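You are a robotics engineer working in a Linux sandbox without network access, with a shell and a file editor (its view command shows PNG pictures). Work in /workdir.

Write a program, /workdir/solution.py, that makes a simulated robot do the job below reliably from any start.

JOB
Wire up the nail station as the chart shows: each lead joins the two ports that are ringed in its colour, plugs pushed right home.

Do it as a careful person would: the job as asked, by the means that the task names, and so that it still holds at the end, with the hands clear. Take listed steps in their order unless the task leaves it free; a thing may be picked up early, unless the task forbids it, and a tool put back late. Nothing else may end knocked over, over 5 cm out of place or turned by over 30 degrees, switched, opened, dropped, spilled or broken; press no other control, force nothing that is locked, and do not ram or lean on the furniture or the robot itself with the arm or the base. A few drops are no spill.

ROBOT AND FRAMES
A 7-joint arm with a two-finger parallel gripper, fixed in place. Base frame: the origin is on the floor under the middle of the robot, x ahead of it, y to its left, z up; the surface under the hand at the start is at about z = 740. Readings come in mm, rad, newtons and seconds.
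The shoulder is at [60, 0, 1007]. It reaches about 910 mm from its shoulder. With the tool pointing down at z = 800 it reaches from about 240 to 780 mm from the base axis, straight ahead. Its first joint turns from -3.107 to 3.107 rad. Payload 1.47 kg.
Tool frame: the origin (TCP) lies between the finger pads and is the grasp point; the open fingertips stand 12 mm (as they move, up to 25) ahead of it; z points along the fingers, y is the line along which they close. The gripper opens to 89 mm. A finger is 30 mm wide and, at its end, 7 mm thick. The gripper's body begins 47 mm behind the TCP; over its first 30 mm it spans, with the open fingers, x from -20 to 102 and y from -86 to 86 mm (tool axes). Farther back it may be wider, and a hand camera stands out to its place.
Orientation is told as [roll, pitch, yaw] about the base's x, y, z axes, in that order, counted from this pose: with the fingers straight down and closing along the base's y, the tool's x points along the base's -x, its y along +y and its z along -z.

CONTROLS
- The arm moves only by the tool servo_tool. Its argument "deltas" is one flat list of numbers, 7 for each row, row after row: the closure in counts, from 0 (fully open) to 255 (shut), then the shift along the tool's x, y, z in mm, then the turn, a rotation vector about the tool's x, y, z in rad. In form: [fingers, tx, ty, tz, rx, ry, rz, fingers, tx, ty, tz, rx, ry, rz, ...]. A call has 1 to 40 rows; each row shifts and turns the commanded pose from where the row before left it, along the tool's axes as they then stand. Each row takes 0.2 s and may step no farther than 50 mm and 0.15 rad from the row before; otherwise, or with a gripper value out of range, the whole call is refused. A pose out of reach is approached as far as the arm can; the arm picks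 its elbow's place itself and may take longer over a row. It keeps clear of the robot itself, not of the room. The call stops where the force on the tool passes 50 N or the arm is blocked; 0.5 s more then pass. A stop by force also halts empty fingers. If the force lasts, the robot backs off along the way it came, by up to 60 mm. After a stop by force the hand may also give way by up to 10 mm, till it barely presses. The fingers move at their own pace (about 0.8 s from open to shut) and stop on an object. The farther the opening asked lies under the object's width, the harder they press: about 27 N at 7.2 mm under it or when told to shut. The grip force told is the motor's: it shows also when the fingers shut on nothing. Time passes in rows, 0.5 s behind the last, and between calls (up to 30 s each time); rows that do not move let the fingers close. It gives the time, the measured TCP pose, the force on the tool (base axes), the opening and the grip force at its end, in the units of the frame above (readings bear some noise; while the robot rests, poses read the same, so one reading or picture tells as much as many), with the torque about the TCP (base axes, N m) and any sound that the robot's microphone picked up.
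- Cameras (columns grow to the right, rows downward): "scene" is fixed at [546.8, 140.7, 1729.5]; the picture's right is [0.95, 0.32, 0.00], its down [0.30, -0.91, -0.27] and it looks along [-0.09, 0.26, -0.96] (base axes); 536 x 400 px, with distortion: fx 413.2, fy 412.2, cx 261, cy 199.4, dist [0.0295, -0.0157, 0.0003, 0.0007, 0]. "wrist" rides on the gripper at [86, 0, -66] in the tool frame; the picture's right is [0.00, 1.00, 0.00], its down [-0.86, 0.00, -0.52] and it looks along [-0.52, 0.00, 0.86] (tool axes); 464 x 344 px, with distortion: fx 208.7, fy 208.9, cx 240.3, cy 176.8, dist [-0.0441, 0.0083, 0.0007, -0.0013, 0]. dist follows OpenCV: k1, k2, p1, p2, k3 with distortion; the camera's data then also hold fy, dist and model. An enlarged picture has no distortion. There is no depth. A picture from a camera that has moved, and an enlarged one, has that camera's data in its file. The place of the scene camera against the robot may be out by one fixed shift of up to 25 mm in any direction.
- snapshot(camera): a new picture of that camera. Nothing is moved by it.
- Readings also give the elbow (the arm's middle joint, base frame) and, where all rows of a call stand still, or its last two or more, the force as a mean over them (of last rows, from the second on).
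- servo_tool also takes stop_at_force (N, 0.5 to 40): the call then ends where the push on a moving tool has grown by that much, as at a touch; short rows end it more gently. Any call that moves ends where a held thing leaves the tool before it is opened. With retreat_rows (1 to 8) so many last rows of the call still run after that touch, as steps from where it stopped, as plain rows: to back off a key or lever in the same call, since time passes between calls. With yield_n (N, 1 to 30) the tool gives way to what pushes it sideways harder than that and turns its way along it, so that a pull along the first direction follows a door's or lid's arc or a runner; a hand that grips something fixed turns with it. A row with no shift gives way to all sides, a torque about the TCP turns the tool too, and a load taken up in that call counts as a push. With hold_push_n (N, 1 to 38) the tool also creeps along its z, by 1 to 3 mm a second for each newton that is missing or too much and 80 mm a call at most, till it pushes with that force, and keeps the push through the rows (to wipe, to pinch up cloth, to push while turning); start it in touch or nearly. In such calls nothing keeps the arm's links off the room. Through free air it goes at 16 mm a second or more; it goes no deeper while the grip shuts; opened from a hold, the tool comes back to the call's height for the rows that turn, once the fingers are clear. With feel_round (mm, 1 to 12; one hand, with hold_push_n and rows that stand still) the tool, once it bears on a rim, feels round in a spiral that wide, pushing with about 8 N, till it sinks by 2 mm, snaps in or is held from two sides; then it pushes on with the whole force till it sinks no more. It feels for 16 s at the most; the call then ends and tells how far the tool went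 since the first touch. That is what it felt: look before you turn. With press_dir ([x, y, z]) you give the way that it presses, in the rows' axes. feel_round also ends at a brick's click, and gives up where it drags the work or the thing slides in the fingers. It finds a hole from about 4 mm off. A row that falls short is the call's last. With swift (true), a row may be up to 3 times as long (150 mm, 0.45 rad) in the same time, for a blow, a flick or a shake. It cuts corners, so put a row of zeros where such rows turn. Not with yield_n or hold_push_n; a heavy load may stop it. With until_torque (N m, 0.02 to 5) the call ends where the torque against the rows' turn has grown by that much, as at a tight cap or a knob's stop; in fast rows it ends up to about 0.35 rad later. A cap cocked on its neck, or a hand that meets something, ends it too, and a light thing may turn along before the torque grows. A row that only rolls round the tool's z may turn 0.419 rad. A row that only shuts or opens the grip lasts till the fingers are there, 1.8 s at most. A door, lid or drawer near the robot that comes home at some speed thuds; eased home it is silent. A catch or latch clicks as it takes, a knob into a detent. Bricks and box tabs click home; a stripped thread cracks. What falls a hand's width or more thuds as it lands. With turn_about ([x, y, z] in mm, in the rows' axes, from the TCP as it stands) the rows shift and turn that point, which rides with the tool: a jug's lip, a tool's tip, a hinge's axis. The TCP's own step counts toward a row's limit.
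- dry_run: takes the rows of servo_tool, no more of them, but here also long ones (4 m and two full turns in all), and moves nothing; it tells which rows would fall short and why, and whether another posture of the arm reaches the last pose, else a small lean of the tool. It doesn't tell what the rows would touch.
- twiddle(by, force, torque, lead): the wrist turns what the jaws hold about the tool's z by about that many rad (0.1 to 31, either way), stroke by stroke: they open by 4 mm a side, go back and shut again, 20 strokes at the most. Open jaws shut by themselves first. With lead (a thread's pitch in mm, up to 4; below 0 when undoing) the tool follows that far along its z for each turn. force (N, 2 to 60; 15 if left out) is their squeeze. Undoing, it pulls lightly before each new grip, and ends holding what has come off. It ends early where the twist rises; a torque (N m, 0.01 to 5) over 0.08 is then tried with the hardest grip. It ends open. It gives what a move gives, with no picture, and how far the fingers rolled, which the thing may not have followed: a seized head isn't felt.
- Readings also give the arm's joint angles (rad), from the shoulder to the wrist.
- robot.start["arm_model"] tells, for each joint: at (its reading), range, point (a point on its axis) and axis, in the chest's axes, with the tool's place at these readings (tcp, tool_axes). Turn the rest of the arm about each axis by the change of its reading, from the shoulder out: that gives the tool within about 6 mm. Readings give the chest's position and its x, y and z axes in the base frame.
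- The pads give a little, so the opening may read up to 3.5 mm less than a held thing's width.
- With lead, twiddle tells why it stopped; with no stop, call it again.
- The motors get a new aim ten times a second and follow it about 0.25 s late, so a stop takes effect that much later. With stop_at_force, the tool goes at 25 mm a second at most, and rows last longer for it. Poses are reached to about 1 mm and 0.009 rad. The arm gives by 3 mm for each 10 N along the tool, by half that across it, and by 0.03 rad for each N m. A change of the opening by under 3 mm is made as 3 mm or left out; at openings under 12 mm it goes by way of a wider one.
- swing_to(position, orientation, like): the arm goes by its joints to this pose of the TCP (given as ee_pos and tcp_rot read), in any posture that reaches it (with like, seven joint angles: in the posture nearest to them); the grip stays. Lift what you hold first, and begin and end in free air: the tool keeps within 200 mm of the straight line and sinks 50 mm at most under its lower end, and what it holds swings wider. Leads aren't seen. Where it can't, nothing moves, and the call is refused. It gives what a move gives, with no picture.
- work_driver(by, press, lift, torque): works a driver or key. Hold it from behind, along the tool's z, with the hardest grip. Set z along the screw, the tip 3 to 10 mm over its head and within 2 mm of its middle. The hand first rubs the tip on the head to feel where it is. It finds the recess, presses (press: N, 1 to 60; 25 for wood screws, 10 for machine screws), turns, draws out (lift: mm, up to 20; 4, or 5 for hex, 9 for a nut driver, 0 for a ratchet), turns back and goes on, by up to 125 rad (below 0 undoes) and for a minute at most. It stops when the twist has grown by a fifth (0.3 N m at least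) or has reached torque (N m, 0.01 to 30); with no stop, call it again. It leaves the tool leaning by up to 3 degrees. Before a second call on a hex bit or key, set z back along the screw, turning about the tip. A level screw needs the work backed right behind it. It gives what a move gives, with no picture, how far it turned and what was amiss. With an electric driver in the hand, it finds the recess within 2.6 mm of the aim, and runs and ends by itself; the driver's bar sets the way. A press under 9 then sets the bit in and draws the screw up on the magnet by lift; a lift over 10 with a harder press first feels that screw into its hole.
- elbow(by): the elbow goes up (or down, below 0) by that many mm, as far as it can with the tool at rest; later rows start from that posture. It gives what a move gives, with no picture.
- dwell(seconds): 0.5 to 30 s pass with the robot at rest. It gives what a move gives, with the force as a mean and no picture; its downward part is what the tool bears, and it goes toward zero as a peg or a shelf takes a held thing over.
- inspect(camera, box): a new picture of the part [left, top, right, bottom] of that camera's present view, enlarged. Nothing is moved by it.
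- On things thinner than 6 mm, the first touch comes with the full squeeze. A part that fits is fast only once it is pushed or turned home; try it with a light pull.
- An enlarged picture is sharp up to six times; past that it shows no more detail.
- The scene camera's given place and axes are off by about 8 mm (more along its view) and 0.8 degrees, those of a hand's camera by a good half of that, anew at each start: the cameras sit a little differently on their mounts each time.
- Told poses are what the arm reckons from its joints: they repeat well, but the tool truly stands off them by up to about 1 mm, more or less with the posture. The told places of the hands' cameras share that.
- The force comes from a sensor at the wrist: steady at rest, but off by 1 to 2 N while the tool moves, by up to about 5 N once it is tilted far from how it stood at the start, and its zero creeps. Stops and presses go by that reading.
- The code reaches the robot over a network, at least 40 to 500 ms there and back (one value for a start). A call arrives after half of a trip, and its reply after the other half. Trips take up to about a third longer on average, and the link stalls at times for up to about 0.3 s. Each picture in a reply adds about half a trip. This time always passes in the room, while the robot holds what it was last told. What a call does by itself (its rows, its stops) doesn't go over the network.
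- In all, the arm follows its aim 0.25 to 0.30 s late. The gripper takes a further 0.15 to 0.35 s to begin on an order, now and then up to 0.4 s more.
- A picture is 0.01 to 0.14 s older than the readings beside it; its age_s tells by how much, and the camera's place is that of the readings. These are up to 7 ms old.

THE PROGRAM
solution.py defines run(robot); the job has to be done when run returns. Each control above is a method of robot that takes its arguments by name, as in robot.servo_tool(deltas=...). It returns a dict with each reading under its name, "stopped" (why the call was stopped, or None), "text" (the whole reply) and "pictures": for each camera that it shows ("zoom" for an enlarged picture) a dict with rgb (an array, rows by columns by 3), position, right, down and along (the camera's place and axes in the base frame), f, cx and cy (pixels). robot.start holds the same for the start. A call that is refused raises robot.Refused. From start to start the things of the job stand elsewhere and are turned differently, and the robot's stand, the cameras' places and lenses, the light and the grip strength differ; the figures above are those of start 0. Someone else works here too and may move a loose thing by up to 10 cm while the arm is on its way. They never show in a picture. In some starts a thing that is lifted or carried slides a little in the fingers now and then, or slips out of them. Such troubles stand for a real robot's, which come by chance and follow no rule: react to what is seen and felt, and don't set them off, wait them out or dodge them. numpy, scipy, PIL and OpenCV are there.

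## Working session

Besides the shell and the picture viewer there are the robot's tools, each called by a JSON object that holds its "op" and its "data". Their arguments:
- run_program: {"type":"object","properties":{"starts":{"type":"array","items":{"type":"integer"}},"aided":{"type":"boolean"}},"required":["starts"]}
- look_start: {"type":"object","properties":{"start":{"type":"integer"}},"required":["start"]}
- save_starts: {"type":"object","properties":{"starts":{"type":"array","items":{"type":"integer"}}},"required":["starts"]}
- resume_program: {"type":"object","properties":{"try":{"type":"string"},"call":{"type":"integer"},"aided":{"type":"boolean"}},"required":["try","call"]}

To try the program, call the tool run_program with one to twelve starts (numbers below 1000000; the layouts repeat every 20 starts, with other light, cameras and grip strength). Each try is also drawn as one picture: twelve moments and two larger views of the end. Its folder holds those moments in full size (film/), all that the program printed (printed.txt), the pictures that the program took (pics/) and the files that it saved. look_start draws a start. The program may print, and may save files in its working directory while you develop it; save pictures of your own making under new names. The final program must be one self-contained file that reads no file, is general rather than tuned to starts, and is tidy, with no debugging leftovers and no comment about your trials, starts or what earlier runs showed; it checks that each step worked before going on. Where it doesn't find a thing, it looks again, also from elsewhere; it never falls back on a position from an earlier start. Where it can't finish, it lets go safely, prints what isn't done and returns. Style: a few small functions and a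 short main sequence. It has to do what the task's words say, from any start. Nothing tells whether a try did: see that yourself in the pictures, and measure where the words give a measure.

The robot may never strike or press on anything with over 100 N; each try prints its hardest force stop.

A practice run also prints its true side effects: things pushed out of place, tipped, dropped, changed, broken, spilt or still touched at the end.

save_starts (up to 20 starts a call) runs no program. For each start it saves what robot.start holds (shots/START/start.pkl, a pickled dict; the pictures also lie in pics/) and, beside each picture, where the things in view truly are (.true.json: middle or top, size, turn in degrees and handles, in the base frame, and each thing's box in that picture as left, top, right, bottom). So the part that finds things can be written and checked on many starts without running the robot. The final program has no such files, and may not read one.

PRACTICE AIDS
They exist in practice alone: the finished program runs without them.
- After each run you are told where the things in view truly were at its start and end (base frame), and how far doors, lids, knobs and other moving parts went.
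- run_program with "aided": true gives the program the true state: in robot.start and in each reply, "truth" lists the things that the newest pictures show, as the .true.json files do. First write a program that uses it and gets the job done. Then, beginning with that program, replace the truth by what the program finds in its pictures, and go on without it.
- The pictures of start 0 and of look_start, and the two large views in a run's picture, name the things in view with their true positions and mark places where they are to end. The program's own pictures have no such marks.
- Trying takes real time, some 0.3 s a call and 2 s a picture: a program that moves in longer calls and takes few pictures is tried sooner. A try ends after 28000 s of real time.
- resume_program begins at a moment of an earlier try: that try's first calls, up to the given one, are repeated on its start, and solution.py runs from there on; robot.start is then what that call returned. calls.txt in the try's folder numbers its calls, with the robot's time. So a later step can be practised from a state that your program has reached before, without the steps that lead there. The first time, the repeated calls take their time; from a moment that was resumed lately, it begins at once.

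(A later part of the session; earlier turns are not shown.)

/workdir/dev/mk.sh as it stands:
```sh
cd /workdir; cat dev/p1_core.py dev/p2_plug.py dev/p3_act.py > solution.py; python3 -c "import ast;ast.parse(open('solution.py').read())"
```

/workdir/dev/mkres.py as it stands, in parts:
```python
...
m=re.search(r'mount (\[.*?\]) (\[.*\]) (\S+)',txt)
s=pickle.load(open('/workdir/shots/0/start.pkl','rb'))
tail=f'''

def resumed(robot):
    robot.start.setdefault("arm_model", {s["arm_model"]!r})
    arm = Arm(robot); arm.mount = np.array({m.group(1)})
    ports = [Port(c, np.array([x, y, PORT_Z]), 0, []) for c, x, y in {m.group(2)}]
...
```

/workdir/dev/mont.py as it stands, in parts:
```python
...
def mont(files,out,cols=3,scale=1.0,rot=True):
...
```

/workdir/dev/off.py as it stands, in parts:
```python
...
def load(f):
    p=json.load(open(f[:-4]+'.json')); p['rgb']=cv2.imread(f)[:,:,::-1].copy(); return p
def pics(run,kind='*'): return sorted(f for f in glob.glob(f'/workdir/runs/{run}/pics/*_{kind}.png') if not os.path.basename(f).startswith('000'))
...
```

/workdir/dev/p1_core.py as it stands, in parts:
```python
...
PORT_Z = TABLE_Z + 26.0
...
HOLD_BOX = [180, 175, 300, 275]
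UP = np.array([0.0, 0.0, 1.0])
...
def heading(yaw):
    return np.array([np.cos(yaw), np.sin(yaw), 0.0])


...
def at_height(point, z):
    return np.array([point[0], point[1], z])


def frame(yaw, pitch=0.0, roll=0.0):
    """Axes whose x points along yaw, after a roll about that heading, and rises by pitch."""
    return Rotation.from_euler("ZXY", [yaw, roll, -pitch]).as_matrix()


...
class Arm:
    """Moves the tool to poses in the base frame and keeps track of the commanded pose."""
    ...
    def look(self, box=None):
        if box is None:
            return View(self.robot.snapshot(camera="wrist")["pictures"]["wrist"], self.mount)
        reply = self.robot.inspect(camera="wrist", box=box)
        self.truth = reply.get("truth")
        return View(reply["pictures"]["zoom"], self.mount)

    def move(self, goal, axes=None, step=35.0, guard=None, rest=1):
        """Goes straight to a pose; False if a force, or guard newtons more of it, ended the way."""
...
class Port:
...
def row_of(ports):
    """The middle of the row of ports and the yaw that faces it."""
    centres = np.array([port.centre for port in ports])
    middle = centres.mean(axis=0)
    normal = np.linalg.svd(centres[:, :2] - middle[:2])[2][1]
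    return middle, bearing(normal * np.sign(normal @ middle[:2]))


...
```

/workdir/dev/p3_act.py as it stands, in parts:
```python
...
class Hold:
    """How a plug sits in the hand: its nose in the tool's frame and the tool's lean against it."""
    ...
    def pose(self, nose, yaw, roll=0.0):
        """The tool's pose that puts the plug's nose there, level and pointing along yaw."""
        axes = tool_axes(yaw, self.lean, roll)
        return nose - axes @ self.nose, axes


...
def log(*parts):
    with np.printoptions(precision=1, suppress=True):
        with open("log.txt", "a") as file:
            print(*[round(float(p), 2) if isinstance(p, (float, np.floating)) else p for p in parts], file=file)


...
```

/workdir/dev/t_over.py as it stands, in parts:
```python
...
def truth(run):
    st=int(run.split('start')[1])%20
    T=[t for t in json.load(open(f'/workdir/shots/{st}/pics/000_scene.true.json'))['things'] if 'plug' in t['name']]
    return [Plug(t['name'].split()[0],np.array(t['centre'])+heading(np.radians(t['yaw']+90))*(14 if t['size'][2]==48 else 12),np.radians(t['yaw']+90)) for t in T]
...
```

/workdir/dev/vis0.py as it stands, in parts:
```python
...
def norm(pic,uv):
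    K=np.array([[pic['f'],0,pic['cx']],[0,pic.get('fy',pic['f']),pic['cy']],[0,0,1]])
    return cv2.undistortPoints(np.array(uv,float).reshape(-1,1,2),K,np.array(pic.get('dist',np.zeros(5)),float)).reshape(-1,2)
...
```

```bash
cd /workdir && for s in 21 23 27 28 29 30 31 32; do echo $s; awk '/MOVE/{name=$2" "$3} /truth in hand/{t=$0; sub(/.*truth in hand/,"",t)} /^hold/{h=$0; sub(/.*slid/,"",h); sub(/ pose.*/,"",h); printf "%-12s T%s | fit%s\n", name,t,h}' runs/014_start$s/log.txt; done
```

```text
21
red 40       T [ 0.5  0.9 -0.7] -45.0 90 [782.0, 795.0] | fit [0.4 0. ] 0.03 match 0.84 0.86
blue 83      T [-0.4  0.1  0.3] -45.0 90 [782.0, 795.0] | fit [0.  0.2] -0.02 match 0.85 0.84
blue 205     T [-0.4  0.6  0.3] -45.0 90 [781.0, 795.0] | fit [0.4 0.5] -0.02 match 0.87 0.87
red -28      T [-0.   0.8 -0.3] -45.0 90 [781.0, 794.0] | fit [0.  0.2] -0.01 match 0.86 0.86
green -70    T [ 0.3  0.4 -0.1] -45.0 90 [781.0, 795.0] | fit [-0.1  0.1] -0.01 match 0.73 0.72
green -220   T [ 1.3  0.5 -0.3] -45.0 90 [781.0, 794.0] | fit [-0.   1.4] -0.04 match 0.66 0.67
yellow 305   T [-2.3  0.2  0.1] -45.0 90 [781.0, 794.0] | fit [ 0.2 -1.8] 0.02 match 0.69 0.7
yellow 124   T [-1.2  0.5  0.2] -45.0 90 [782.0, 795.0] | fit [-0.  -1.1] 0.04 match 0.71 0.72
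purple -330  T [0.1 0.7 0.2] -46.0 90 [782.0, 795.0] | fit [0.2 0.4] -0.02 match 0.8 0.8
purple -112  T [ 0.8  0.7 -0.1] -45.0 90 [781.0, 794.0] | fit [0.2 0.6] -0.0 match 0.82 0.83
23
red -28      T [-1.4 -0.1  0.2] -45.0 92 [781.0, 795.0] | fit [ 0.6 -0.1] -0.01 match 0.88 0.88
blue 82      T [-1.4  0.   0.5] -45.0 90 [782.0, 795.0] | fit [-0.2  0. ] 0.02 match 0.81 0.83
blue 205     T [-1.4  0.3 -0.3] -45.0 90 [781.0, 794.0] | fit [ 0.3 -0.1] 0.02 match 0.83 0.84
red 40       T [-1.3 -0.2 -0.3] -45.0 90 [781.0, 794.0] | fit [ 0.1 -0.2] 0.01 match 0.84 0.84
green -70    T [-1.1  0.6  0.2] -45.0 90 [781.0, 795.0] | fit [-0.1  0. ] 0.03 match 0.76 0.77
green -219   T [-1.4  0.2 -0.1] -45.0 90 [781.0, 794.0] | fit [-0.2  0.6] 0.01 match 0.7 0.71
purple -329  T [-1.8 -0.   0.3] -45.0 90 [782.0, 795.0] | fit [-0.3 -0. ] 0.01 match 0.76 0.76
purple -112  T [-0.1  0.  -0.3] -45.0 90 [781.0, 794.0] | fit [ 0.3 -0.1] 0.02 match 0.86 0.87
yellow 305   T [-1.3  0.  -0.3] -45.0 90 [781.0, 794.0] | fit [1.  2.7] -0.22 match 0.61 0.64
yellow 305   T [-1.3 -0.4  0.4] -45.0 94 [780.0, 797.0] | fit [-0.2  0.2] -0.02 match 0.53 0.53
yellow 124   T [ 0.  -0.3 -2.5] -45.0 78 [779.0, 802.0] | fit [-0.3  0.3] 0.07 match 0.55 0.6
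27
red -28      T [-1.  -1.4  0.1] -45.0 90 [781.0, 795.0] | fit [0.2 0.7] 0.01 match 0.81 0.83
red 41       T [-0.6 -1.3  0. ] -45.0 90 [782.0, 795.0] | fit [0.3 0.3] 0.01 match 0.81 0.82
blue 205     T [-0.8 -0.8 -0.4] -45.0 90 [781.0, 794.0] | fit [0.1 0.4] -0.0 match 0.82 0.83
blue 82      T [-0.9 -0.4  0.1] -45.0 90 [781.0, 795.0] | fit [0.6 0.6] -0.0 match 0.85 0.86
green -69    T [-2.2 -0.3  0.6] -45.0 90 [781.0, 794.0] | fit [-0.4  0.9] -0.02 match 0.67 0.68
green -219   T [-2.1 -1.  -0.3] -45.0 90 [782.0, 795.0] | fit [-0.2  0.5] -0.01 match 0.7 0.7
purple -329  T [-2.2 -0.6  0. ] -45.0 90 [780.0, 794.0] | fit [0.2 0.4] 0.03 match 0.82 0.85
purple -111  T [-1.7 -0.5 -0.1] -45.0 90 [782.0, 795.0] | fit [-0.4  0.3] 0.0 match 0.73 0.74
yellow 304   T [-0.1 -0.9  0.2] -45.0 90 [782.0, 795.0] | fit [-0.  -0.3] 0.01 match 0.65 0.65
yellow 124   T [-0.2 -0.7 -0.6] -45.0 90 [781.0, 794.0] | fit [-0.1  0.5] -0.01 match 0.69 0.69
28
red 40       T [-1.6 -0.2 -0.3] -45.0 90 [781.0, 794.0] | fit [-0.1  0.4] 0.0 match 0.76 0.77
red -28      T [-1.   0.2  0.1] -45.0 90 [782.0, 795.0] | fit [-0.1 -0.2] 0.02 match 0.75 0.76
blue 205     T [-1.6  0.3  0.4] -45.0 90 [781.0, 795.0] | fit [-0.3  0.7] -0.0 match 0.7 0.71
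green -70    T [-1.3  0.  -0.6] -45.0 90 [781.0, 794.0] | fit [-0.2  0.2] 0.0 match 0.58 0.59
green -219   T [ 0.5 -0.3  0.2] -45.0 90 [782.0, 795.0] | fit [-0.2  1.3] -0.01 match 0.5 0.51
blue 82      T [-0.6  0.1  0.2] -45.0 90 [782.0, 795.0] | fit [0.5 0.4] -0.0 match 0.86 0.86
purple -329  T [-0.6  0.4 -0.3] -45.0 90 [781.0, 796.0] | fit [0.4 1.9] -0.1 match 0.83 0.81
purple -112  T [-0.7 -0.2 -0.2] -45.0 90 [781.0, 794.0] | fit [-0.   0.5] -0.02 match 0.8 0.8
yellow 305   T [-1.3  0.1 -0.4] -45.0 90 [781.0, 796.0] | fit [-0.1 -0.6] -0.01 match 0.67 0.67
yellow 124   T [-1.  -0.6  0.2] -45.0 90 [782.0, 795.0] | fit [-0.1  0.5] -0.0 match 0.74 0.74
29
red 40       T [-0.7  0.  -0.2] -45.0 90 [781.0, 794.0] | fit [0.2 0.4] 0.03 match 0.78 0.8
red -28      T [-0.7  0.4  0. ] -45.0 90 [782.0, 795.0] | fit [0.2 0.2] 0.02 match 0.78 0.79
green -69    T [-1.1 -0.4  0.5] -45.0 90 [782.0, 795.0] | fit [0.  0.3] 0.02 match 0.66 0.67
green -219   T [-0.7  0.1  0. ] -45.0 90 [782.0, 795.0] | fit [0.  0.4] 0.02 match 0.59 0.61
blue 82      T [ 0.3 -0.5 -1.3] -45.0 85 [780.0, 798.0] | fit [ 0.5 -0.2] 0.03 match 0.84 0.86
yellow 305   T [-1.5 -0.3 -0.8] -45.0 90 [781.0, 794.0] | fit [ 0.1 -0.7] 0.02 match 0.73 0.73
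yellow 124   T [-1.8 -0.  -0.3] -45.0 90 [781.0, 794.0] | fit [0.  0.2] 0.0 match 0.79 0.8
blue 205     T [-0.6  0.2 -0.6] -45.0 89 [782.0, 796.0] | fit [ 0.3 -0.2] 0.04 match 0.85 0.86
purple -329  T [-0.7 -0.1 -0.4] -45.0 90 [782.0, 796.0] | fit [ 0.3 -0. ] 0.02 match 0.84 0.84
purple -112  T [ 0.7 -0.3 -0.1] -45.0 90 [781.0, 794.0] | fit [0.3 0.6] 0.0 match 0.85 0.86
30
purple -329  T [ 0.3 -0.1 -1.6] -45.0 90 [780.0, 797.0] | fit [ 0.3 -0.5] 0.02 match 0.78 0.79
blue 82      T [-0.2  0.1 -0.2] -45.0 90 [781.0, 794.0] | fit [ 0.5 -0.6] 0.03 match 0.85 0.85
red 40       T [-0.2  0.2  0.2] -45.0 90 [782.0, 795.0] | fit [ 0.3 -0.6] 0.03 match 0.84 0.85
red -28      T [-1.2 -0.   0.3] -45.0 91 [781.0, 795.0] | fit [ 0.6 -1. ] 0.03 match 0.8 0.81
blue 205     T [-1.6  0.8 -0.1] -45.0 90 [781.0, 795.0] | fit [ 0.2 -0.7] 0.01 match 0.82 0.83
green -219   T [ 0.7 -0.1 -1. ] -45.0 89 [780.0, 796.0] | fit [0.1 0.2] 0.02 match 0.76 0.78
green -70    T [ 0.5  0.5 -0. ] -45.0 90 [782.0, 795.0] | fit [0.3 0.4] 0.0 match 0.77 0.78
purple -112  T [-1.2 -0.2  0.2] -45.0 91 [782.0, 795.0] | fit [ 0.4 -1. ] 0.01 match 0.82 0.82
yellow 305   T [-0.9  0.1  0.4] -45.0 90 [780.0, 794.0] | fit [ 0.4 -0.6] 0.02 match 0.77 0.78
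yellow 124   T [-1.   0.4  0.1] -45.0 93 [780.0, 796.0] | fit [ 0.6 -0.9] 0.01 match 0.83 0.82
31
yellow 306   T [ 0.5  0.2 -0. ] -45.0 90 [781.0, 795.0] | fit [0.5 0.2] 0.03 match 0.75 0.78
green -70    T [ 0.3  0.5 -0. ] -45.0 90 [781.0, 794.0] | fit [-0.   0.3] 0.02 match 0.73 0.74
yellow 124   T [-0.8  0.6  0.5] -45.0 90 [782.0, 795.0] | fit [ 0.4 -0.3] 0.03 match 0.79 0.8
purple -329  T [1.1 0.8 0. ] -45.0 90 [781.0, 795.0] | fit [ 0.3 -0.1] 0.02 match 0.83 0.83
green -220   T [ 0.9  0.3 -0.3] -45.0 90 [781.0, 795.0] | fit [ 0.  -0.3] 0.01 match 0.77 0.77
blue 82      T [-0.2  0.5  0.1] -45.0 88 [781.0, 796.0] | fit [ 0.4 -0.2] 0.03 match 0.87 0.88
red -28      T [ 0.6  1.1 -0.4] -45.0 90 [782.0, 795.0] | fit [ 0.4 -0.1] 0.02 match 0.86 0.87
red 40       T [ 0.6  0.1 -0.2] -45.0 90 [781.0, 794.0] | fit [0.3 0.4] -0.0 match 0.87 0.87
blue 205     T [0.1 0.5 0.4] -45.0 90 [781.0, 794.0] | fit [ 0.5 -0.6] 0.03 match 0.88 0.88
32
red -28      T [ 0.7  0.6 -0. ] -45.0 90 [781.0, 795.0] | fit [0.4 0.4] -0.02 match 0.78 0.78
red 40       T [-0.1  1.1 -0.3] -45.0 90 [781.0, 794.0] | fit [ 0.1 -0.2] 0.03 match 0.7 0.72
blue 206     T [ 0.5  1.5 -0.1] -45.0 90 [781.0, 794.0] | fit [0.3 0.4] 0.0 match 0.71 0.71
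green -70    T [0.3 0.9 0.2] -45.0 90 [782.0, 795.0] | fit [0.2 0.3] 0.02 match 0.65 0.67
blue 82      T [-0.4  0.9 -0. ] -45.0 90 [782.0, 795.0] | fit [0.6 0.6] -0.07 match 0.68 0.66
green -220   T [1.2 0.2 0.3] -45.0 90 [782.0, 795.0] | fit [0.3 1.4] -0.04 match 0.53 0.54
yellow 306   T [-1.2  1.1 -0.8] -45.0 91 [780.0, 795.0] | fit [ 0.1 -0.7] 0.03 match 0.75 0.76
yellow 125   T [-1.   0.5 -0.8] -45.0 87 [782.0, 797.0] | fit [0.1 0.3] -0.07 match 0.73 0.72
purple -330  T [ 1.3  0.6 -1. ] -45.0 90 [780.0, 795.0] | fit [0.6 0.6] -0.05 match 0.78 0.76
purple -112  T [-0.4  1.1  0.5] -45.0 90 [782.0, 795.0] | fit [ 0.1 -0.5] 0.02 match 0.75 0.76
```

```bash
cd /workdir && cat > dev/x_push.py <<'EOF'

def held(robot):
    robot.start.setdefault("arm_model", ARM_MODEL)
    arm = Arm(robot); arm.closure = 255; arm.mount = np.array(MOUNT)
    ports = [Port(c, np.array([x, y, PORT_Z]), 0, []) for c, x, y in PORTS]
    yaw = row_of(ports)[1]
    for p in ports: p.yaw = yaw
    port = min(ports, key=lambda p: np.linalg.norm(p.centre - arm.position - 100 * heading(yaw)))
    return arm, port, ports

def tru(arm, colour):
    arm.look(HOLD_BOX)
    things = arm.truth["things"] if isinstance(arm.truth, dict) else arm.truth
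    for t in things:
        if t["name"] == colour + " plug" and np.linalg.norm(t["centre"] - arm.position) < 45:
            return (arm.axes.T @ (t["centre"] - arm.position)).round(1).tolist(), t["yaw"], t["tilt"], t["foot_top_z"]

def run(robot):
    arm, port, ports = held(robot)
    print(port.colour, [k for k in arm.state], tru(arm, port.colour))
    F = frame(port.yaw); ahead = heading(port.yaw)
    for lean, dyaw, up in ((0, 0, 0), (0.05, 0, 0), (-0.05, 0, 0), (0, 0.05, 0), (0, 0, 1.5), (0, 0, 0)):
        hold = Hold(port.colour, np.array([-19.6, 0, 23.7]), lean)
        home, axes = hold.pose(port.centre + up * UP, port.yaw + dyaw)
        arm.move(at_height(home - 19 * ahead, arm.aim[2]), axes, step=10)
        arm.move(home - 19 * ahead, axes, step=10, rest=2)
        f0, m0 = arm.force, np.array(arm.state["wrist_torque"])
        print("trial", lean, dyaw, up, "zero", f0, m0)
        goal = home - 13 * ahead
        while True:
            arm.move(goal, step=2, rest=2)
            f = arm.force - f0; m = np.array(arm.state["wrist_torque"]) - m0
            mp = m * 1000 + np.cross(arm.position - port.centre, f)
            rot = Rotation.from_matrix(arm.axes @ axes.T).as_rotvec()
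            print("  pos", (F.T @ (arm.position - home)).round(1), "rot", (F.T @ rot).round(3), "f", (F.T @ f).round(1), "m@port", (F.T @ mp).round(0), arm.state.get("heard", ""))
            if -f @ ahead > 22 or "snap" in str(arm.state.get("heard")): break
            goal = goal + 2 * ahead
        print("  truth", tru(arm, port.colour))
        goal = arm.position
        for i in range(3):
            goal = goal - 3 * ahead
            arm.move(goal, step=2, rest=2)
            print("  back", (F.T @ (arm.position - home)).round(1), (F.T @ (arm.force - f0)).round(1), arm.state.get("heard", ""))
        arm.move(home - 19 * ahead, step=3)
        print("  truth", tru(arm, port.colour))
EOF
python3 - <<'EOF'
import re
p='/workdir/dev/mkres.py'
s=open(p).read()
s=s.replace("tail=f'''\n","tail=f'''\nARM_MODEL = {s[\"arm_model\"]!r}\nMOUNT = {m.group(1)}\nPORTS = {m.group(2)}\n",1)
open(p,'w').write(s)
EOF
python3 dev/mkres.py 014_start32 dev/x_push.py; sed -n 157,161p runs/014_start32/calls.txt
```

```text
157 231.7 s servo_tool
158 232.0 s dry_run
159 236.7 s servo_tool
160 236.9 s inspect
161 240.5 s servo_tool
```

{"op": "resume_program", "data": {"try": "014_start32", "call": 159, "aided": true}}

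```text
start 32: the program ran to its end; ended at 390 s after 110 calls; force stops 0; side effects: ns blue lead a is still touched; picture: runs/015_start32/film.png
truly, at the start (base frame, mm): purple lead middle [159.0, 505.0, 743.0]; purple plug middle [214.0, 602.0, 746.0], turned -50.0 degrees; purple plug middle [264.0, 543.0, 746.0], turned -50.0 degrees; green lead middle [324.0, 351.0, 743.0]; green plug middle [311.0, 463.0, 746.0], turned -14.0 degrees; green plug middle [387.0, 444.0, 746.0], turned -14.0 degrees; red lead middle [451.0, 304.0, 743.0]; red plug middle [493.0, 409.0, 746.0], turned -41.0 degrees; red plug middle [552.0, 357.0, 746.0], turned -41.0 degrees; blue lead middle [533.0, 158.0, 744.0]; blue plug middle [510.0, 269.0, 746.0], turned -8.0 degrees; blue plug middle [588.0, 259.0, 746.0], turned -8.0 degrees; yellow lead middle [597.0, 83.0, 744.0]; yellow plug middle [654.0, 182.0, 747.0], turned -51.0 degrees; yellow plug middle [706.0, 121.0, 746.0], turned -52.0 degrees
truly, at the end (base frame, mm): purple lead middle [159.0, 505.0, 743.0]; purple plug middle [214.0, 602.0, 746.0], turned -50.0 degrees; purple plug middle [264.0, 543.0, 746.0], turned -50.0 degrees; green lead middle [370.0, 384.0, 749.0]; green plug middle [311.0, 465.0, 746.0], turned -5.0 degrees; green plug middle [476.0, 497.0, 766.0], turned -45.0 degrees; red lead middle [451.0, 372.0, 751.0]; red plug middle [505.0, 467.0, 766.0], turned -45.0 degrees; red plug middle [553.0, 419.0, 765.0], turned -45.0 degrees; blue lead middle [555.0, 260.0, 753.0]; blue plug middle [570.0, 378.0, 767.0], turned -45.0 degrees; blue plug middle [671.0, 303.0, 766.0], turned -45.0 degrees; yellow lead middle [584.0, 142.0, 744.0]; yellow plug middle [669.0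, 212.0, 747.0], turned -78.0 degrees; yellow plug middle [707.0, 122.0, 746.0], turned -77.0 degrees; wiring chart middle [752.0, 733.0, 873.0], turned -49.0 degrees
0.23  0.35] [-0.03 -0.05  0.  ]
  pos [-13.5   0.2   0. ] rot [-0.002  0.006 -0.001] f [-1.1  0.2 -0.3] m@port [-39. -30.   5.] 
  pos [-12.4  -0.3  -1. ] rot [-0.003  0.007 -0.004] f [-2.7 -1.  -1.1] m@port [-39. -49.   2.] 
  pos [-10.2  -1.   -2.1] rot [-0.004  0.01  -0.002] f [-3.3 -0.8 -2.2] m@port [-14. -49.   1.] 
  pos [-9.5 -1.  -1.7] rot [-0.004  0.012 -0.002] f [-5.2 -0.8 -1.4] m@port [-31. -43. -13.] 
  pos [-7.2 -0.9 -1.8] rot [-0.002  0.012 -0.002] f [-5.3 -0.5 -1.4] m@port [-23. -26.  -2.] 
  pos [-5.9 -0.9 -1.9] rot [-0.002  0.014 -0.002] f [-6.8 -0.2 -1.3] m@port [-29. -42. -10.] 
  pos [-5.1 -1.1 -1.7] rot [-0.002  0.016 -0.004] f [-11.1   0.    1.5] m@port [-30. -55. -12.] 
  pos [-4.6 -1.2 -1.6] rot [ 0.     0.017 -0.002] f [-13.8   1.    2.9] m@port [-27. -73. -10.] 
  pos [-3.3 -1.2 -1.5] rot [ 0.     0.021 -0.002] f [-19.    1.2   4.8] m@port [   8. -113.  -10.] 
  pos [-0.4 -0.9 -1.7] rot [-0.002  0.019 -0.002] f [-15.5   0.8   3.6] m@port [ -29. -102.    0.] snap
  truth ([-6.9, 0.8, 23.4], -45.0, 89, [759.0, 773.0])
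  back [-1.  -1.  -2.4] [ 6.  -1.4 -4.4] 
  back [-1.1 -0.9 -2.4] [13.2 -2.2 -8. ] 
  back [-7.2 -0.8 -2.1] [ 9.1 -1.9 -5.6] 
  truth ([-6.8, 1.1, 23.4], -45.0, 90, [761.0, 775.0])
trial 0 0 0 zero [-0.25  0.32  0.24] [-0.06 -0.06  0.  ]
  pos [-12.9   0.    0.1] rot [-0.002  0.    -0.001] f [-0.3 -0.1  0.1] m@port [  9. -40.   2.] 
  pos [-11.7  -0.7  -0.5] rot [-0.002  0.003 -0.001] f [-1.3 -0.6 -0.8] m@port [-20. -32.  -1.] 
  pos [-10.2  -1.   -0.6] rot [-0.004  0.006 -0.002] f [-3.5 -1.8 -0.8] m@port [ -8. -55.  -1.] 
  pos [-9.3 -1.  -0.3] rot [-0.003  0.009 -0.002] f [-5.9 -1.3  0.2] m@port [ -6. -56.  -9.] 
  pos [-6.4 -1.  -0.7] rot [-0.003  0.007 -0.002] f [-5.2 -0.8  0.2] m@port [-24. -59. -14.] 
  pos [-5.5 -0.9 -0.4] rot [-0.002  0.011 -0.002] f [-8.7 -0.3  1.2] m@port [ -8. -74. -11.] 
  pos [-5.1 -0.9 -0.3] rot [-0.002  0.012 -0.002] f [-10.6  -0.1   1.7] m@port [-14. -65.  -8.] 
  pos [-4.2 -0.9 -0.2] rot [-0.002  0.016 -0.002] f [-14.6   0.    3.4] m@port [ 17. -99.  -4.] 
  pos [-3.1 -1.2 -0.2] rot [ 0.     0.018 -0.002] f [-19.5   0.8   6.4] m@port [  -6. -122.  -13.] 
  pos [-0.2 -0.9 -0.2] rot [-0.002  0.016 -0.002] f [-15.4   0.    4.2] m@port [ 17. -88.  -3.] snap
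  truth ([-6.6, 0.8, 23.4], -45.0, 89, [759.0, 773.0])
  back [-0.6 -0.9 -0.7] [ 4.3 -1.4 -4.6] 
  back [-0.9 -0.9 -1.1] [13.  -2.7 -7.8] 
  back [-3.2 -0.8 -1.2] [14.4 -3.4 -8. ] 
  truth ([-6.1, 0.8, 23.5], -45.0, 90, [760.0, 774.0])
```

```bash
cd /workdir && cat runs/015_start32/printed.txt | cut -c1-130 | head -90
```

```text
blue ['stopped', 'text', 't', 'ee_pos', 'tcp_rot', 'force', 'mean force', 'wrist_torque', 'width', 'grasp_force', 'joint angles', 
trial 0 0 0 zero [-0.28  0.18  0.24] [-0.02 -0.05  0.01]
  pos [-12.5  -0.3  -0.1] rot [ 0.003 -0.003 -0.004] f [-0.3 -0.1 -0.2] m@port [ -5. -34.   3.] 
  pos [-11.   -1.   -0.5] rot [ 0.002 -0.002 -0.005] f [-1.5 -0.7 -0.2] m@port [-19.  -7. -19.] 
  pos [-10.5  -1.   -0.6] rot [ 0.004  0.002 -0.007] f [-3.4 -1.3 -0.3] m@port [-12. -16.  -4.] 
  pos [-9.1 -1.   0. ] rot [ 0.     0.009 -0.002] f [-6.4 -1.7  1.2] m@port [-10. -25.  -7.] 
  pos [-6.2 -1.1 -0.3] rot [ 0.002  0.005 -0.002] f [-5.7 -1.5  1.6] m@port [-10. -78. -19.] 
  pos [-5.6 -1.2 -0.2] rot [ 0.002  0.008 -0.002] f [-8.3 -1.3  2.5] m@port [ -2. -89. -18.] 
  pos [-5.  -1.2  0. ] rot [ 0.002  0.012 -0.002] f [-11.7  -0.5   3.6] m@port [-14. -68. -21.] 
  pos [-4.2 -1.  -0.2] rot [ 0.003  0.016 -0.002] f [-15.6  -0.    5.6] m@port [-48. -80. -15.] 
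  pos [-3.7 -1.1 -0.1] rot [ 0.004  0.017 -0.   ] f [-18.4   1.1   6.4] m@port [-40. -80. -16.] 
  pos [ 0.4 -1.2 -0.3] rot [ 0.004  0.014 -0.002] f [-14.9   0.4   5.2] m@port [-44. -65. -15.] snap
  truth ([-7.4, 0.9, 23.3], -45.0, 89, [759.0, 773.0])
  back [-0.1 -1.2 -0.8] [ 4.7 -1.  -2.7] 
  back [-0.1 -0.8 -0.7] [12.5 -2.6 -5.8] 
  back [-1.8 -0.9 -0.8] [15.1 -2.6 -6.2] 
  truth ([-6.7, 0.5, 23.0], -45.0, 90, [760.0, 773.0])
trial 0.05 0 0 zero [-0.25  0.17  0.21] [ 0.   -0.05  0.  ]
  pos [-13.    0.   -0.5] rot [ 0.001  0.003 -0.   ] f [-0.2 -0.1 -0.1] m@port [-25.   6.  -5.] 
  pos [-12.   -0.5  -0.8] rot [ 0.     0.006 -0.   ] f [-1.7 -0.9 -1.4] m@port [-59.  24. -23.] 
  pos [-10.1  -0.8  -0.9] rot [ 0.     0.008 -0.002] f [-3.5 -1.6 -1.7] m@port [-49.  13.  -3.] 
  pos [-9.3 -1.1 -1.2] rot [ 0.     0.008 -0.002] f [-6.  -1.  -0.2] m@port [-55.  15. -15.] 
  pos [-6.5 -1.  -0.9] rot [ 0.     0.008 -0.001] f [-5.2 -1.  -0.6] m@port [-62.  -3. -18.] 
  pos [-6.2 -0.9 -0.8] rot [ 0.     0.011 -0.002] f [-7.7 -0.9  0.5] m@port [-66.  13. -13.] 
  pos [-5.3 -0.9 -0.8] rot [ 0.     0.014 -0.004] f [-11.5  -0.5   2.1] m@port [-75.  29. -27.] 
  pos [-4.6 -0.9 -0.7] rot [ 0.     0.017 -0.004] f [-15.4  -0.3   3.3] m@port [-33.  21. -18.] 
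  pos [-4.1 -0.9 -0.5] rot [ 0.     0.018 -0.002] f [-19.4   0.2   4.7] m@port [-38.  10. -24.] 
  pos [-3.4 -1.  -0.4] rot [ 0.002  0.022 -0.002] f [-23.9   1.1   7.9] m@port [-69.  33. -22.] 
  truth ([-7.1, 0.8, 23.5], -45.0, 92, [758.0, 773.0])
  back [-3.8 -1.  -1. ] [ 4.6 -0.8 -2.9] 
  back [-4.1 -0.9 -1. ] [13.4 -2.3 -7.4] 
  back [-12.3  -1.4  -0.6] [ 0.3 -0.1 -0.2] 
  truth ([-7.2, 0.7, 23.6], -45.0, 92, [759.0, 774.0])
trial -0.05 0 0 zero [-0.42  0.27  0.02] [-0.04 -0.09  0.01]
  pos [-13.    0.1  -0. ] rot [-0.003 -0.005 -0.002] f [-0.1 -0.1  0.1] m@port [-19.  22.  -7.] 
  pos [-11.4  -0.8   0.5] rot [-0.005 -0.006 -0.004] f [-0.8 -1.2  0.8] m@port [-34.  11. -25.] 
  pos [-10.3  -0.9   0.7] rot [ 0.     0.004 -0.001] f [-3.2 -2.1  1.9] m@port [-33. -27. -12.] 
  pos [-9.3 -0.9  0.5] rot [-0.     0.006  0.001] f [-6.2 -1.4  4. ] m@port [-19. -23. -19.] 
  pos [-7.  -0.9  0.5] rot [-0.002  0.004 -0.   ] f [-5.1 -2.2  3.4] m@port [  9. -13. -10.] 
  pos [-6.4 -1.   0.6] rot [-0.     0.007  0.001] f [-8.9 -1.8  3.8] m@port [ -1. -90.  -4.] 
  pos [-6.1 -0.9  0.6] rot [-0.001  0.009 -0.002] f [-14.7  -0.9   7. ] m@port [ -5. -78. -12.] 
  pos [-5.5 -0.9  0.6] rot [ 0.     0.015 -0.002] f [-17.6  -0.5   7.4] m@port [  -1. -148.  -13.] 
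  pos [-5.4 -0.9  0.6] rot [ 0.     0.018 -0.002] f [-21.2   0.2   8.8] m@port [   1. -156.  -25.] 
  pos [-3.2 -1.1 -0.1] rot [ 0.     0.018 -0.004] f [-22.6  -0.1   8.4] m@port [ -14. -154.  -23.] 
  truth ([-6.7, 0.9, 23.1], -45.0, 87, [759.0, 775.0])
  back [-3.7 -1.1 -0.6] [ 8.  -2.7 -4.6] 
  back [-7.1 -1.1 -0.7] [ 5.2 -1.6 -2.5] 
  back [-12.7  -0.5   0.3] [-0.2 -0.3 -0.4] 
  truth ([-6.8, 1.6, 22.6], -45.0, 88, [760.0, 775.0])
trial 0 0.05 0 zero [-0.33  0.18  0.09] [-0.04 -0.06  0.01]
  pos [-12.8  -0.3  -0.4] rot [-0.002  0.005  0.001] f [0.1 0.1 0.1] m@port [ -9.  12. -12.] 
  pos [-11.5  -1.2  -0.9] rot [-0.003  0.009 -0.003] f [-1.8 -1.4 -0.4] m@port [-23. -12. -20.] 
  pos [-9.8 -1.5 -1.1] rot [-0.004  0.011 -0.003] f [-2.5 -1.8 -1. ] m@port [  1. -29. -23.] 
  pos [-9.2 -1.4 -1.1] rot [-0.005  0.012 -0.005] f [-5.1 -1.8  0.4] m@port [-18.  11. -22.] 
  pos [-6.9 -1.4 -1.1] rot [-0.005  0.012 -0.003] f [-5.5 -1.4  0.6] m@port [-13. -24. -26.] 
  pos [-5.8 -1.5 -1. ] rot [-0.005  0.014 -0.005] f [-7.1 -1.3  1.2] m@port [ -2. -47. -25.] 
  pos [-5.2 -1.5 -0.9] rot [-0.003  0.018 -0.005] f [-11.4  -0.6   3.1] m@port [-16. -50. -54.] 
  pos [-4.4 -1.4 -0.6] rot [-0.003  0.021 -0.005] f [-15.2   0.2   4.6] m@port [-36. -66. -90.] 
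  pos [-3.8 -1.3 -0.6] rot [-0.003  0.022 -0.007] f [-17.8   0.    5.5] m@port [ -27.  -72. -111.] 
  pos [-3.1 -1.5 -0.6] rot [-0.001  0.024 -0.007] f [-21.9   0.7   8.4] m@port [ -45.  -67. -141.] 
  pos [ 0.1 -1.2 -0.8] rot [-0.001  0.022 -0.007] f [-19.    0.3   6.9] m@port [ -15.  -68. -157.] snap
  truth ([-7.1, 1.1, 22.7], -43.0, 90, [759.0, 772.0])
  back [-0.2 -1.1 -1.2] [ 7.  -1.8 -2.9] 
  back [-0.3 -1.1 -1.3] [12.6 -2.1 -5.2] 
  back [-0.8 -1.  -1.2] [21.1 -3.  -8.2] 
  truth ([-7.4, 1.0, 22.6], -42.0, 90, [760.0, 773.0])
trial 0 0 1.5 zero [-0.22  0.23  0.35] [-0.03 -0.05  0.  ]
  pos [-13.5   0.2   0. ] rot [-0.002  0.006 -0.001] f [-1.1  0.2 -0.3] m@port [-39. -30.   5.] 
  pos [-12.4  -0.3  -1. ] rot [-0.003  0.007 -0.004] f [-2.7 -1.  -1.1] m@port [-39. -49.   2.] 
  pos [-10.2  -1.   -2.1] rot [-0.004  0.01  -0.002] f [-3.3 -0.8 -2.2] m@port [-14. -49.   1.] 
  pos [-9.5 -1.  -1.7] rot [-0.004  0.012 -0.002] f [-5.2 -0.8 -1.4] m@port [-31. -43. -13.] 
  pos [-7.2 -0.9 -1.8] rot [-0.002  0.012 -0.002] f [-5.3 -0.5 -1.4] m@port [-23. -26.  -2.] 
  pos [-5.9 -0.9 -1.9] rot [-0.002  0.014 -0.002] f [-6.8 -0.2 -1.3] m@port [-29. -42. -10.] 
  pos [-5.1 -1.1 -1.7] rot [-0.002  0.016 -0.004] f [-11.1   0.    1.5] m@port [-30. -55. -12.] 
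  pos [-4.6 -1.2 -1.6] rot [ 0.     0.017 -0.002] f [-13.8   1.    2.9] m@port [-27. -73. -10.] 
  pos [-3.3 -1.2 -1.5] rot [ 0.     0.021 -0.002] f [-19.    1.2   4.8] m@port [   8. -113.  -10.] 
  pos [-0.4 -0.9 -1.7] rot [-0.002  0.019 -0.002] f [-15.5   0.8   3.6] m@port [ -29. -102.    0.] snap
  truth ([-6.9, 0.8, 23.4], -45.0, 89, [759.0, 773.0])
  back [-1.  -1.  -2.4] [ 6.  -1.4 -4.4] 
  back [-1.1 -0.9 -2.4] [13.2 -2.2 -8. ] 
  back [-7.2 -0.8 -2.1] [ 9.1 -1.9 -5.6] 
  truth ([-6.8, 1.1, 23.4], -45.0, 90, [761.0, 775.0])
trial 0 0 0 zero [-0.25  0.32  0.24] [-0.06 -0.06  0.  ]
  pos [-12.9   0.    0.1] rot [-0.002  0.    -0.001] f [-0.3 -0.1  0.1] m@port [  9. -40.   2.] 
  pos [-11.7  -0.7  -0.5] rot [-0.002  0.003 -0.001] f [-1.3 -0.6 -0.8] m@port [-20. -32.  -1.] 
  pos [-10.2  -1.   -0.6] rot [-0.004  0.006 -0.002] f [-3.5 -1.8 -0.8] m@port [ -8. -55.  -1.] 
  pos [-9.3 -1.  -0.3] rot [-0.003  0.009 -0.002] f [-5.9 -1.3  0.2] m@port [ -6. -56.  -9.] 
  pos [-6.4 -1.  -0.7] rot [-0.003  0.007 -0.002] f [-5.2 -0.8  0.2] m@port [-24. -59. -14.] 
  pos [-5.5 -0.9 -0.4] rot [-0.002  0.011 -0.002] f [-8.7 -0.3  1.2] m@port [ -8. -74. -11.] 
  pos [-5.1 -0.9 -0.3] rot [-0.002  0.012 -0.002] f [-10.6  -0.1   1.7] m@port [-14. -65.  -8.] 
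```

```bash
cd /workdir && python3 - <<'EOF'
s=open('dev/x_push.py').read()
head=s[:s.index('def run(robot)')]
open('dev/x_head.py','w').write(head)
open('dev/x_id.py','w').write(head+'''
def run(robot):
    arm, port, ports = held(robot)
    F = frame(port.yaw); ahead = heading(port.yaw)
    hold = Hold(port.colour, np.array([-19.6, 0, 23.7]), 0)
    home, axes = hold.pose(port.centre, port.yaw)
    arm.move(at_height(home - 19 * ahead, arm.aim[2]), axes, step=10)
    arm.move(home - 19 * ahead, axes, step=10, rest=2)
    f0, m0 = arm.force, np.array(arm.state["wrist_torque"])
    arm.recalibrate_aim = lambda: None
    def go(a, l, u, pitch=0, yaw=0):
        goal, ax = Hold(port.colour, hold.nose, pitch).pose(port.centre + F @ [a, l, u], port.yaw + yaw)
        arm.move(goal, ax, step=2, rest=2)
        f = arm.force - f0; m = np.array(arm.state["wrist_torque"]) - m0
        mp = m * 1000 + np.cross(arm.position - port.centre - 5 * ahead, f)
        rot = Rotation.from_matrix(arm.axes @ axes.T).as_rotvec()
        log(f"{(a,l,u,pitch,yaw)!s:24}", (F.T @ (arm.position - home)), str((F.T @ rot).round(3)), "f", (F.T @ f), "m", (F.T @ mp).round(0), arm.state.get("heard", ""))
    for c in [(-8,0,0),(-3,0,0),(0,0,0),(0,0,0),(0,0,1),(0,0,2),(0,0,3),(0,0,4),(0,0,5),(0,0,3),(0,0,1),(0,0,2),(0,1,2),(0,2,2),(0,3,2),(0,1,2),(0,-1,2),(0,-3,2),(0,-1,2),
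              (0,-1,2,0.03),(0,-1,2,0.06),(0,-1,2,0.03),(0,-1,2,0),(0,-1,2,-0.03),(0,-1,2,-0.06),(0,-1,2,0),(0,-1,2,0,0.04),(0,-1,2,0,-0.04),(0,-1,2),(1,-1,2.5),(2,-1,3),(3,-1,3.5),(4,-1,4),(5,-1,4.5),(6,-1,5),(7,-1,5.5)]:
        go(*c)
    print(arm.state["text"])
''')
EOF
python3 dev/mkres.py 014_start32 dev/x_id.py
```

```text
(no output)
```

{"op": "resume_program", "data": {"try": "014_start32", "call": 159, "aided": true}}

```text
start 32: the program ran to its end; ended at 293 s after 38 calls; force stops 0; side effects: ns blue lead a is still touched; picture: runs/016_start32/film.png
truly, at the start (base frame, mm): purple lead middle [159.0, 505.0, 743.0]; purple plug middle [214.0, 602.0, 746.0], turned -50.0 degrees; purple plug middle [264.0, 543.0, 746.0], turned -50.0 degrees; green lead middle [324.0, 351.0, 743.0]; green plug middle [311.0, 463.0, 746.0], turned -14.0 degrees; green plug middle [387.0, 444.0, 746.0], turned -14.0 degrees; red lead middle [451.0, 304.0, 743.0]; red plug middle [493.0, 409.0, 746.0], turned -41.0 degrees; red plug middle [552.0, 357.0, 746.0], turned -41.0 degrees; blue lead middle [533.0, 158.0, 744.0]; blue plug middle [510.0, 269.0, 746.0], turned -8.0 degrees; blue plug middle [588.0, 259.0, 746.0], turned -8.0 degrees; yellow lead middle [597.0, 83.0, 744.0]; yellow plug middle [654.0, 182.0, 747.0], turned -51.0 degrees; yellow plug middle [706.0, 121.0, 746.0], turned -52.0 degrees
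truly, at the end (base frame, mm): purple lead middle [159.0, 505.0, 743.0]; purple plug middle [214.0, 602.0, 746.0], turned -50.0 degrees; purple plug middle [264.0, 543.0, 746.0], turned -50.0 degrees; green plug middle [311.0, 465.0, 746.0], turned -5.0 degrees; green plug middle [476.0, 497.0, 766.0], turned -45.0 degrees; red lead middle [451.0, 372.0, 751.0]; red plug middle [505.0, 467.0, 766.0], turned -45.0 degrees; red plug middle [553.0, 419.0, 765.0], turned -45.0 degrees; blue lead middle [561.0, 263.0, 754.0]; blue plug middle [582.0, 388.0, 767.0], turned -45.0 degrees; blue plug middle [671.0, 303.0, 766.0], turned -45.0 degrees; yellow lead middle [585.0, 140.0, 744.0]; yellow plug middle [670.0, 211.0, 747.0], turned -76.0 degrees; yellow plug middle [707.0, 122.0, 746.0], turned -76.0 degrees; wiring chart middle [752.0, 733.0, 873.0], turned -49.0 degrees
t: 292.5
ee_pos: [578.5, 382.9, 789.9]
tcp_rot: [0.002, 0.032, 0.784]
force: [-16.8, -12.9, 2.3]
mean force: [-16.41, -12.46, 2.18]
wrist_torque: [-0.28, 0.25, 0.08]
width: 12.8
grasp_force: 27.4
joint angles: [0.955, 0.883, -0.468, 1.335, 0.408, 1.052, 2.779]
elbow: [227.0, 194.9, 1157.1]
joints allow a turn about the tool's z of: [0.349, -6.283]
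chest position: [-0.4, -0.4, 1007.1]
chest axes: [[1.0, 0.0, 0.0004], [0.0, 1.0, 0.0003], [-0.0004, -0.0003, 1.0]]
```

```bash
cd /workdir && cat runs/016_start32/log.txt
```

```text
(-8, 0, 0, 0, 0)         [-10.2  -1.   -0.5] [ 0.004  0.004 -0.006] f [-3.9 -0.4  0.2] m [-11.   8.   1.] 
(-3, 0, 0, 0, 0)         [-6.3 -1.  -0.4] [ 0.004  0.004 -0.006] f [-6.8  0.3  1.9] m [-24. -28. -17.] 
(0, 0, 0, 0, 0)          [-4.6 -0.9 -0.5] [ 0.004  0.009 -0.005] f [-13.8   1.    5.1] m [-20. -36. -11.] 
(0, 0, 0, 0, 0)          [-4.6 -0.9 -0.5] [ 0.004  0.009 -0.005] f [-13.7   1.    5. ] m [-27. -58. -10.] 
(0, 0, 1, 0, 0)          [-4.5 -0.8 -0.5] [ 0.004  0.009 -0.005] f [-11.1   0.4   2.8] m [ -5. -57. -11.] 
(0, 0, 2, 0, 0)          [-4.5 -0.8 -0.4] [ 0.004  0.011 -0.005] f [-9.8  0.2  1.2] m [-13. -59. -13.] 
(0, 0, 3, 0, 0)          [-4.4 -0.7 -0.4] [ 0.004  0.012 -0.007] f [-8.4 -0.1 -0.4] m [-34. -46.  -5.] 
(0, 0, 4, 0, 0)          [-4.4 -0.7 -0.3] [ 0.004  0.012 -0.007] f [-7.1 -0.3 -2. ] m [-28. -48.  -7.] 
(0, 0, 5, 0, 0)          [-4.3 -0.9 -0.1] [ 0.002  0.019 -0.002] f [-6.  -0.5 -3.5] m [-28. -44. -12.] 
(0, 0, 3, 0, 0)          [-4.4 -0.9 -0.2] [ 0.002  0.016 -0.001] f [-8.4  0.2 -0.5] m [-32. -58. -13.] 
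(0, 0, 1, 0, 0)          [-4.4 -0.9 -0.3] [ 0.002  0.014 -0.001] f [-10.7   0.6   2.6] m [-45. -61. -17.] 
(0, 0, 2, 0, 0)          [-4.4 -0.9 -0.2] [ 0.002  0.014 -0.001] f [-9.4  0.4  1.1] m [-31. -55. -19.] 
(0, 1, 2, 0, 0)          [-4.4 -0.8 -0.2] [ 0.     0.016 -0.002] f [-9.5 -0.8  1. ] m [-24. -52. -24.] 
(0, 2, 2, 0, 0)          [-4.4 -0.8 -0.2] [ 0.     0.016 -0.002] f [-9.5 -0.9  1.1] m [-43. -43. -21.] 
(0, 3, 2, 0, 0)          [-4.4 -0.7 -0.2] [-0.002  0.016 -0.006] f [-9.4 -2.3  1. ] m [-46. -38. -20.] 
(0, 1, 2, 0, 0)          [-4.3 -0.7 -0.2] [ 0.     0.016 -0.004] f [-9.3 -1.1  1. ] m [-40. -41. -16.] 
(0, -1, 2, 0, 0)         [-4.3 -0.9 -0.2] [ 0.002  0.016 -0.   ] f [-9.3  1.6  1.3] m [-47. -34. -15.] 
(0, -3, 2, 0, 0)         [-4.3 -1.  -0.2] [0.003 0.016 0.001] f [-9.5  3.1  1.4] m [-52. -47. -18.] 
(0, -1, 2, 0, 0)         [-4.2 -0.9 -0.2] [ 0.003  0.016 -0.   ] f [-9.5  1.9  1.3] m [-68. -37. -15.] 
(0, -1, 2, 0.03, 0)      [-4.8 -1.1 -0.7] [ 0.    -0.012  0.001] f [-9.8  1.6  0.7] m [-65. -20. -26.] 
(0, -1, 2, 0.06, 0)      [-5.5 -1.2 -1.6] [ 0.002 -0.038  0.002] f [-8.5  1.6  0.2] m [-71.  52.  -8.] 
(0, -1, 2, 0.03, 0)      [-5.  -1.2 -1.1] [-0.002 -0.019  0.003] f [-7.9  1.3  0.4] m [-44.  29. -28.] 
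(0, -1, 2, 0, 0)         [-4.2 -1.1 -0.3] [ 0.003  0.012 -0.   ] f [-8.2  1.5  0.4] m [-28. -30. -12.] 
(0, -1, 2, -0.03, 0)     [-3.6 -1.2  0.9] [ 0.     0.045 -0.   ] f [-8.6  1.9  0.3] m [ -89. -133.  -23.] 
(0, -1, 2, -0.06, 0)     [-3.2 -1.3  1.2] [0.004 0.064 0.001] f [-9.4  1.8  0.3] m [ -86. -296.  -41.] 
(0, -1, 2, 0, 0)         [-3.9 -0.9 -0.3] [-0.002  0.016  0.001] f [-8.2  1.1  0.7] m [-62.  33. -20.] 
(0, -1, 2, 0, 0.04)      [-4. -2.  0.] [-0.002  0.016  0.033] f [-8.7  1.2  0.9] m [-38. -33. -82.] 
(0, -1, 2, 0, -0.04)     [-4.1  0.  -0.4] [ 0.     0.012 -0.039] f [-8.   1.   0.7] m [-44. -33.  62.] 
(0, -1, 2, 0, 0)         [-4.2 -1.1 -0.2] [ 0.     0.012 -0.   ] f [-6.9  1.1  0.2] m [-40. -15. -19.] 
(1, -1, 2.5, 0, 0)       [-4.1 -1.1  0. ] [ 0.     0.017 -0.   ] f [-10.    1.5   0.5] m [-49. -41. -23.] 
(2, -1, 3, 0, 0)         [-4.  -1.2  0. ] [0.001 0.019 0.001] f [-12.2   2.5   1.2] m [-60. -56. -25.] 
(3, -1, 3.5, 0, 0)       [-3.9 -1.1  0.1] [ 0.002  0.021 -0.   ] f [-13.2   2.1   0.5] m [-43. -41. -23.] 
(4, -1, 4, 0, 0)         [-3.9 -1.2  0.2] [0.002 0.024 0.001] f [-16.7   2.5   2. ] m [-49. -46. -22.] 
(5, -1, 4.5, 0, 0)       [-3.7 -1.1  0.3] [ 0.001  0.026 -0.   ] f [-18.1   2.2   2.5] m [-28. -36. -23.] 
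(6, -1, 5, 0, 0)         [-3.3 -1.3  0.2] [0.003 0.03  0.001] f [-18.7   2.8   1.8] m [-35. -50. -23.] 
(7, -1, 5.5, 0, 0)       [-2.9 -1.3  0.2] [ 0.002  0.032 -0.   ] f [-20.4   2.6   2.1] m [-43. -39. -27.] 
```

```bash
cd /workdir && grep -E "^costs|MOVE|^slant|^hover|width" runs/014_start31/log.txt | sed -n 15,34p; cat dev/mont.py; cat dev/off.py; ls runs/014_start31/pics | head -30; ls runs/014_start31/pics | wc -l
```

```text
width 13.3 28.0
costs [(0.6, 'p'), (0.7, 'g'), (1.1, 'b'), (1.7, 'r'), (1.7, 'r')]
MOVE purple -329 try 1 t 172.3
hover [261.5 553.6 746.5] 41.35 0.84 moved [ 0.6 -0.   0. ] -0.41
slant 0.0 0.0 room 76.64 j7 2.99 landings [0, -12, 12] elbow [-42.0, 267.0, 922.0]
width 12.8 27.7
costs [(0.8, 'g'), (1.1, 'b'), (1.6, 'p'), (1.7, 'r'), (1.7, 'r')]
MOVE green -220 try 1 t 218.0
hover [363.5 452.4 746.5] 53.27 0.8 moved [ 0.2 -0.8  0. ] -1.18
slant 0.0 0.0 room 73.58 j7 2.39 landings [0, -12, 12] elbow [-33.0, 281.1, 972.1]
width 12.8 27.7
costs [(0.7, 'p'), (1.1, 'b'), (1.7, 'r'), (1.7, 'r'), (2.1, 'b')]
MOVE purple -112 try 1 t 267.6
hover [314.1 494.  746.5] 34.62 0.83 moved [-0.6  0.3  0. ] 1.47
slant 0.0 0.0 room 79.06 j7 2.94 landings [-16, -8, 12] elbow [-39.0, 270.1, 930.9]
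width 12.8 27.6
costs [(1.1, 'b'), (1.7, 'r'), (1.7, 'r'), (2.2, 'b'), (2.3, 'b')]
MOVE blue 82 try 1 t 317.2
hover [441.  278.7 746.5] 32.14 0.84 moved [-0.3 -0.2  0. ] -0.11
slant 0.0 -0.0 room 141.94 j7 2.33 landings [0, -12, 12] elbow [10.7, 292.0, 976.0]
import sys,cv2,numpy as np
def mont(files,out,cols=3,scale=1.0,rot=True):
    ims=[]
    for f in files:
        im=cv2.imread(f) if isinstance(f,str) else f
        if rot and isinstance(f,str) and 'scene' not in f: im=im[::-1,::-1].copy()
        im=cv2.resize(im,None,fx=scale,fy=scale,interpolation=cv2.INTER_CUBIC)
        if isinstance(f,str): cv2.putText(im,f.split('/')[-1][:-4],(4,14),0,0.45,(255,255,0),1)
        ims.append(im)
    h=max(i.shape[0] for i in ims); w=max(i.shape[1] for i in ims)
    rows=(len(ims)+cols-1)//cols
    M=np.zeros((rows*h,cols*w,3),np.uint8)
    for k,i in enumerate(ims): M[k//cols*h:k//cols*h+i.shape[0],k%cols*w:k%cols*w+i.shape[1]]=i
    cv2.imwrite(out,M)
if __name__=='__main__':
    mont(sys.argv[4:],sys.argv[1],int(sys.argv[2]),float(sys.argv[3]))
import json,glob,cv2,numpy as np,sys,os
def load(f):
    p=json.load(open(f[:-4]+'.json')); p['rgb']=cv2.imread(f)[:,:,::-1].copy(); return p
def pics(run,kind='*'): return sorted(f for f in glob.glob(f'/workdir/runs/{run}/pics/*_{kind}.png') if not os.path.basename(f).startswith('000'))
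BGR={'purple':(255,0,200),'green':(0,255,0),'red':(0,0,255),'blue':(255,100,0),'yellow':(0,255,255)}
def maskim(v):
    im=(v.rgb[:,:,::-1]*0.5).astype(np.uint8)
    for c,m in v.masks.items(): im[m>0]=BGR[c]
    return im
000_scene.json
000_scene.png
000_wrist.json
000_wrist.png
003_wrist.json
003_wrist.png
007_wrist.json
007_wrist.png
010_wrist.json
010_wrist.png
014_wrist.json
014_wrist.png
017_wrist.json
017_wrist.png
024_wrist.json
024_wrist.png
028_wrist.json
028_wrist.png
033_zoom.json
033_zoom.png
034_zoom.json
034_zoom.png
035_zoom.json
035_zoom.png
040_zoom.json
040_zoom.png
050_zoom.json
050_zoom.png
072_zoom.json
072_zoom.png
218
```

```bash
cd /workdir/dev && python3 - <<'EOF'
from off import *
from mont import mont
fs=pics('014_start31','zoom')
for i,f in enumerate(fs[:45]): p=load(f); print(i,f[-12:],round(p['f']),round(p['position'][2]),end=' | ')
mont(fs[20:21]+fs[22:23]+fs[25:26]+fs[27:28]+fs[30:31]+fs[31:35],'/workdir/v/a.png',3,0.8)
EOF
```

```text
0 033_zoom.png 414 1181 | 1 034_zoom.png 424 1181 | 2 035_zoom.png 412 1181 | 3 040_zoom.png 394 879 | 4 050_zoom.png 717 876 | 5 072_zoom.png 414 1181 | 6 073_zoom.png 424 1181 | 7 074_zoom.png 412 1181 | 8 079_zoom.png 394 881 | 9 089_zoom.png 717 878 | 10 106_zoom.png 414 1181 | 11 107_zoom.png 424 1181 | 12 108_zoom.png 412 1181 | 13 113_zoom.png 394 880 | 14 123_zoom.png 717 877 | 15 143_zoom.png 414 1180 | 16 144_zoom.png 424 1180 | 17 145_zoom.png 412 1180 | 18 149_zoom.png 394 881 | 19 159_zoom.png 717 876 | 20 176_zoom.png 414 1181 | 21 177_zoom.png 424 1181 | 22 178_zoom.png 412 1181 | 23 182_zoom.png 394 880 | 24 192_zoom.png 717 877 | 25 208_zoom.png 414 1181 | 26 209_zoom.png 424 1181 | 27 210_zoom.png 412 1181 | 28 214_zoom.png 414 1076 | 29 215_zoom.png 424 1076 | 30 216_zoom.png 412 1076 |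 31 220_zoom.png 394 881 | 32 241_zoom.png 414 1181 | 33 242_zoom.png 424 1181 | 34 243_zoom.png 412 1181 | 35 246_zoom.png 414 1076 | 36 247_zoom.png 424 1076 | 37 248_zoom.png 412 1076 | 38 252_zoom.png 414 1075 | 39 253_zoom.png 424 1076 | 40 254_zoom.png 412 1076 | 41 257_zoom.png 414 1056 | 42 258_zoom.png 424 1056 | 43 259_zoom.png 412 1056 | 44 263_zoom.png 394 882 | 
```

```bash
cd /workdir/dev && python3 - <<'EOF'
from off import *
from mont import mont
fs=pics('014_start31','zoom')
mont([fs[i] for i in (22,27,29,31,34,36)],'/workdir/v/a.png',3,1.0)
EOF
```

```text
(no output)
```

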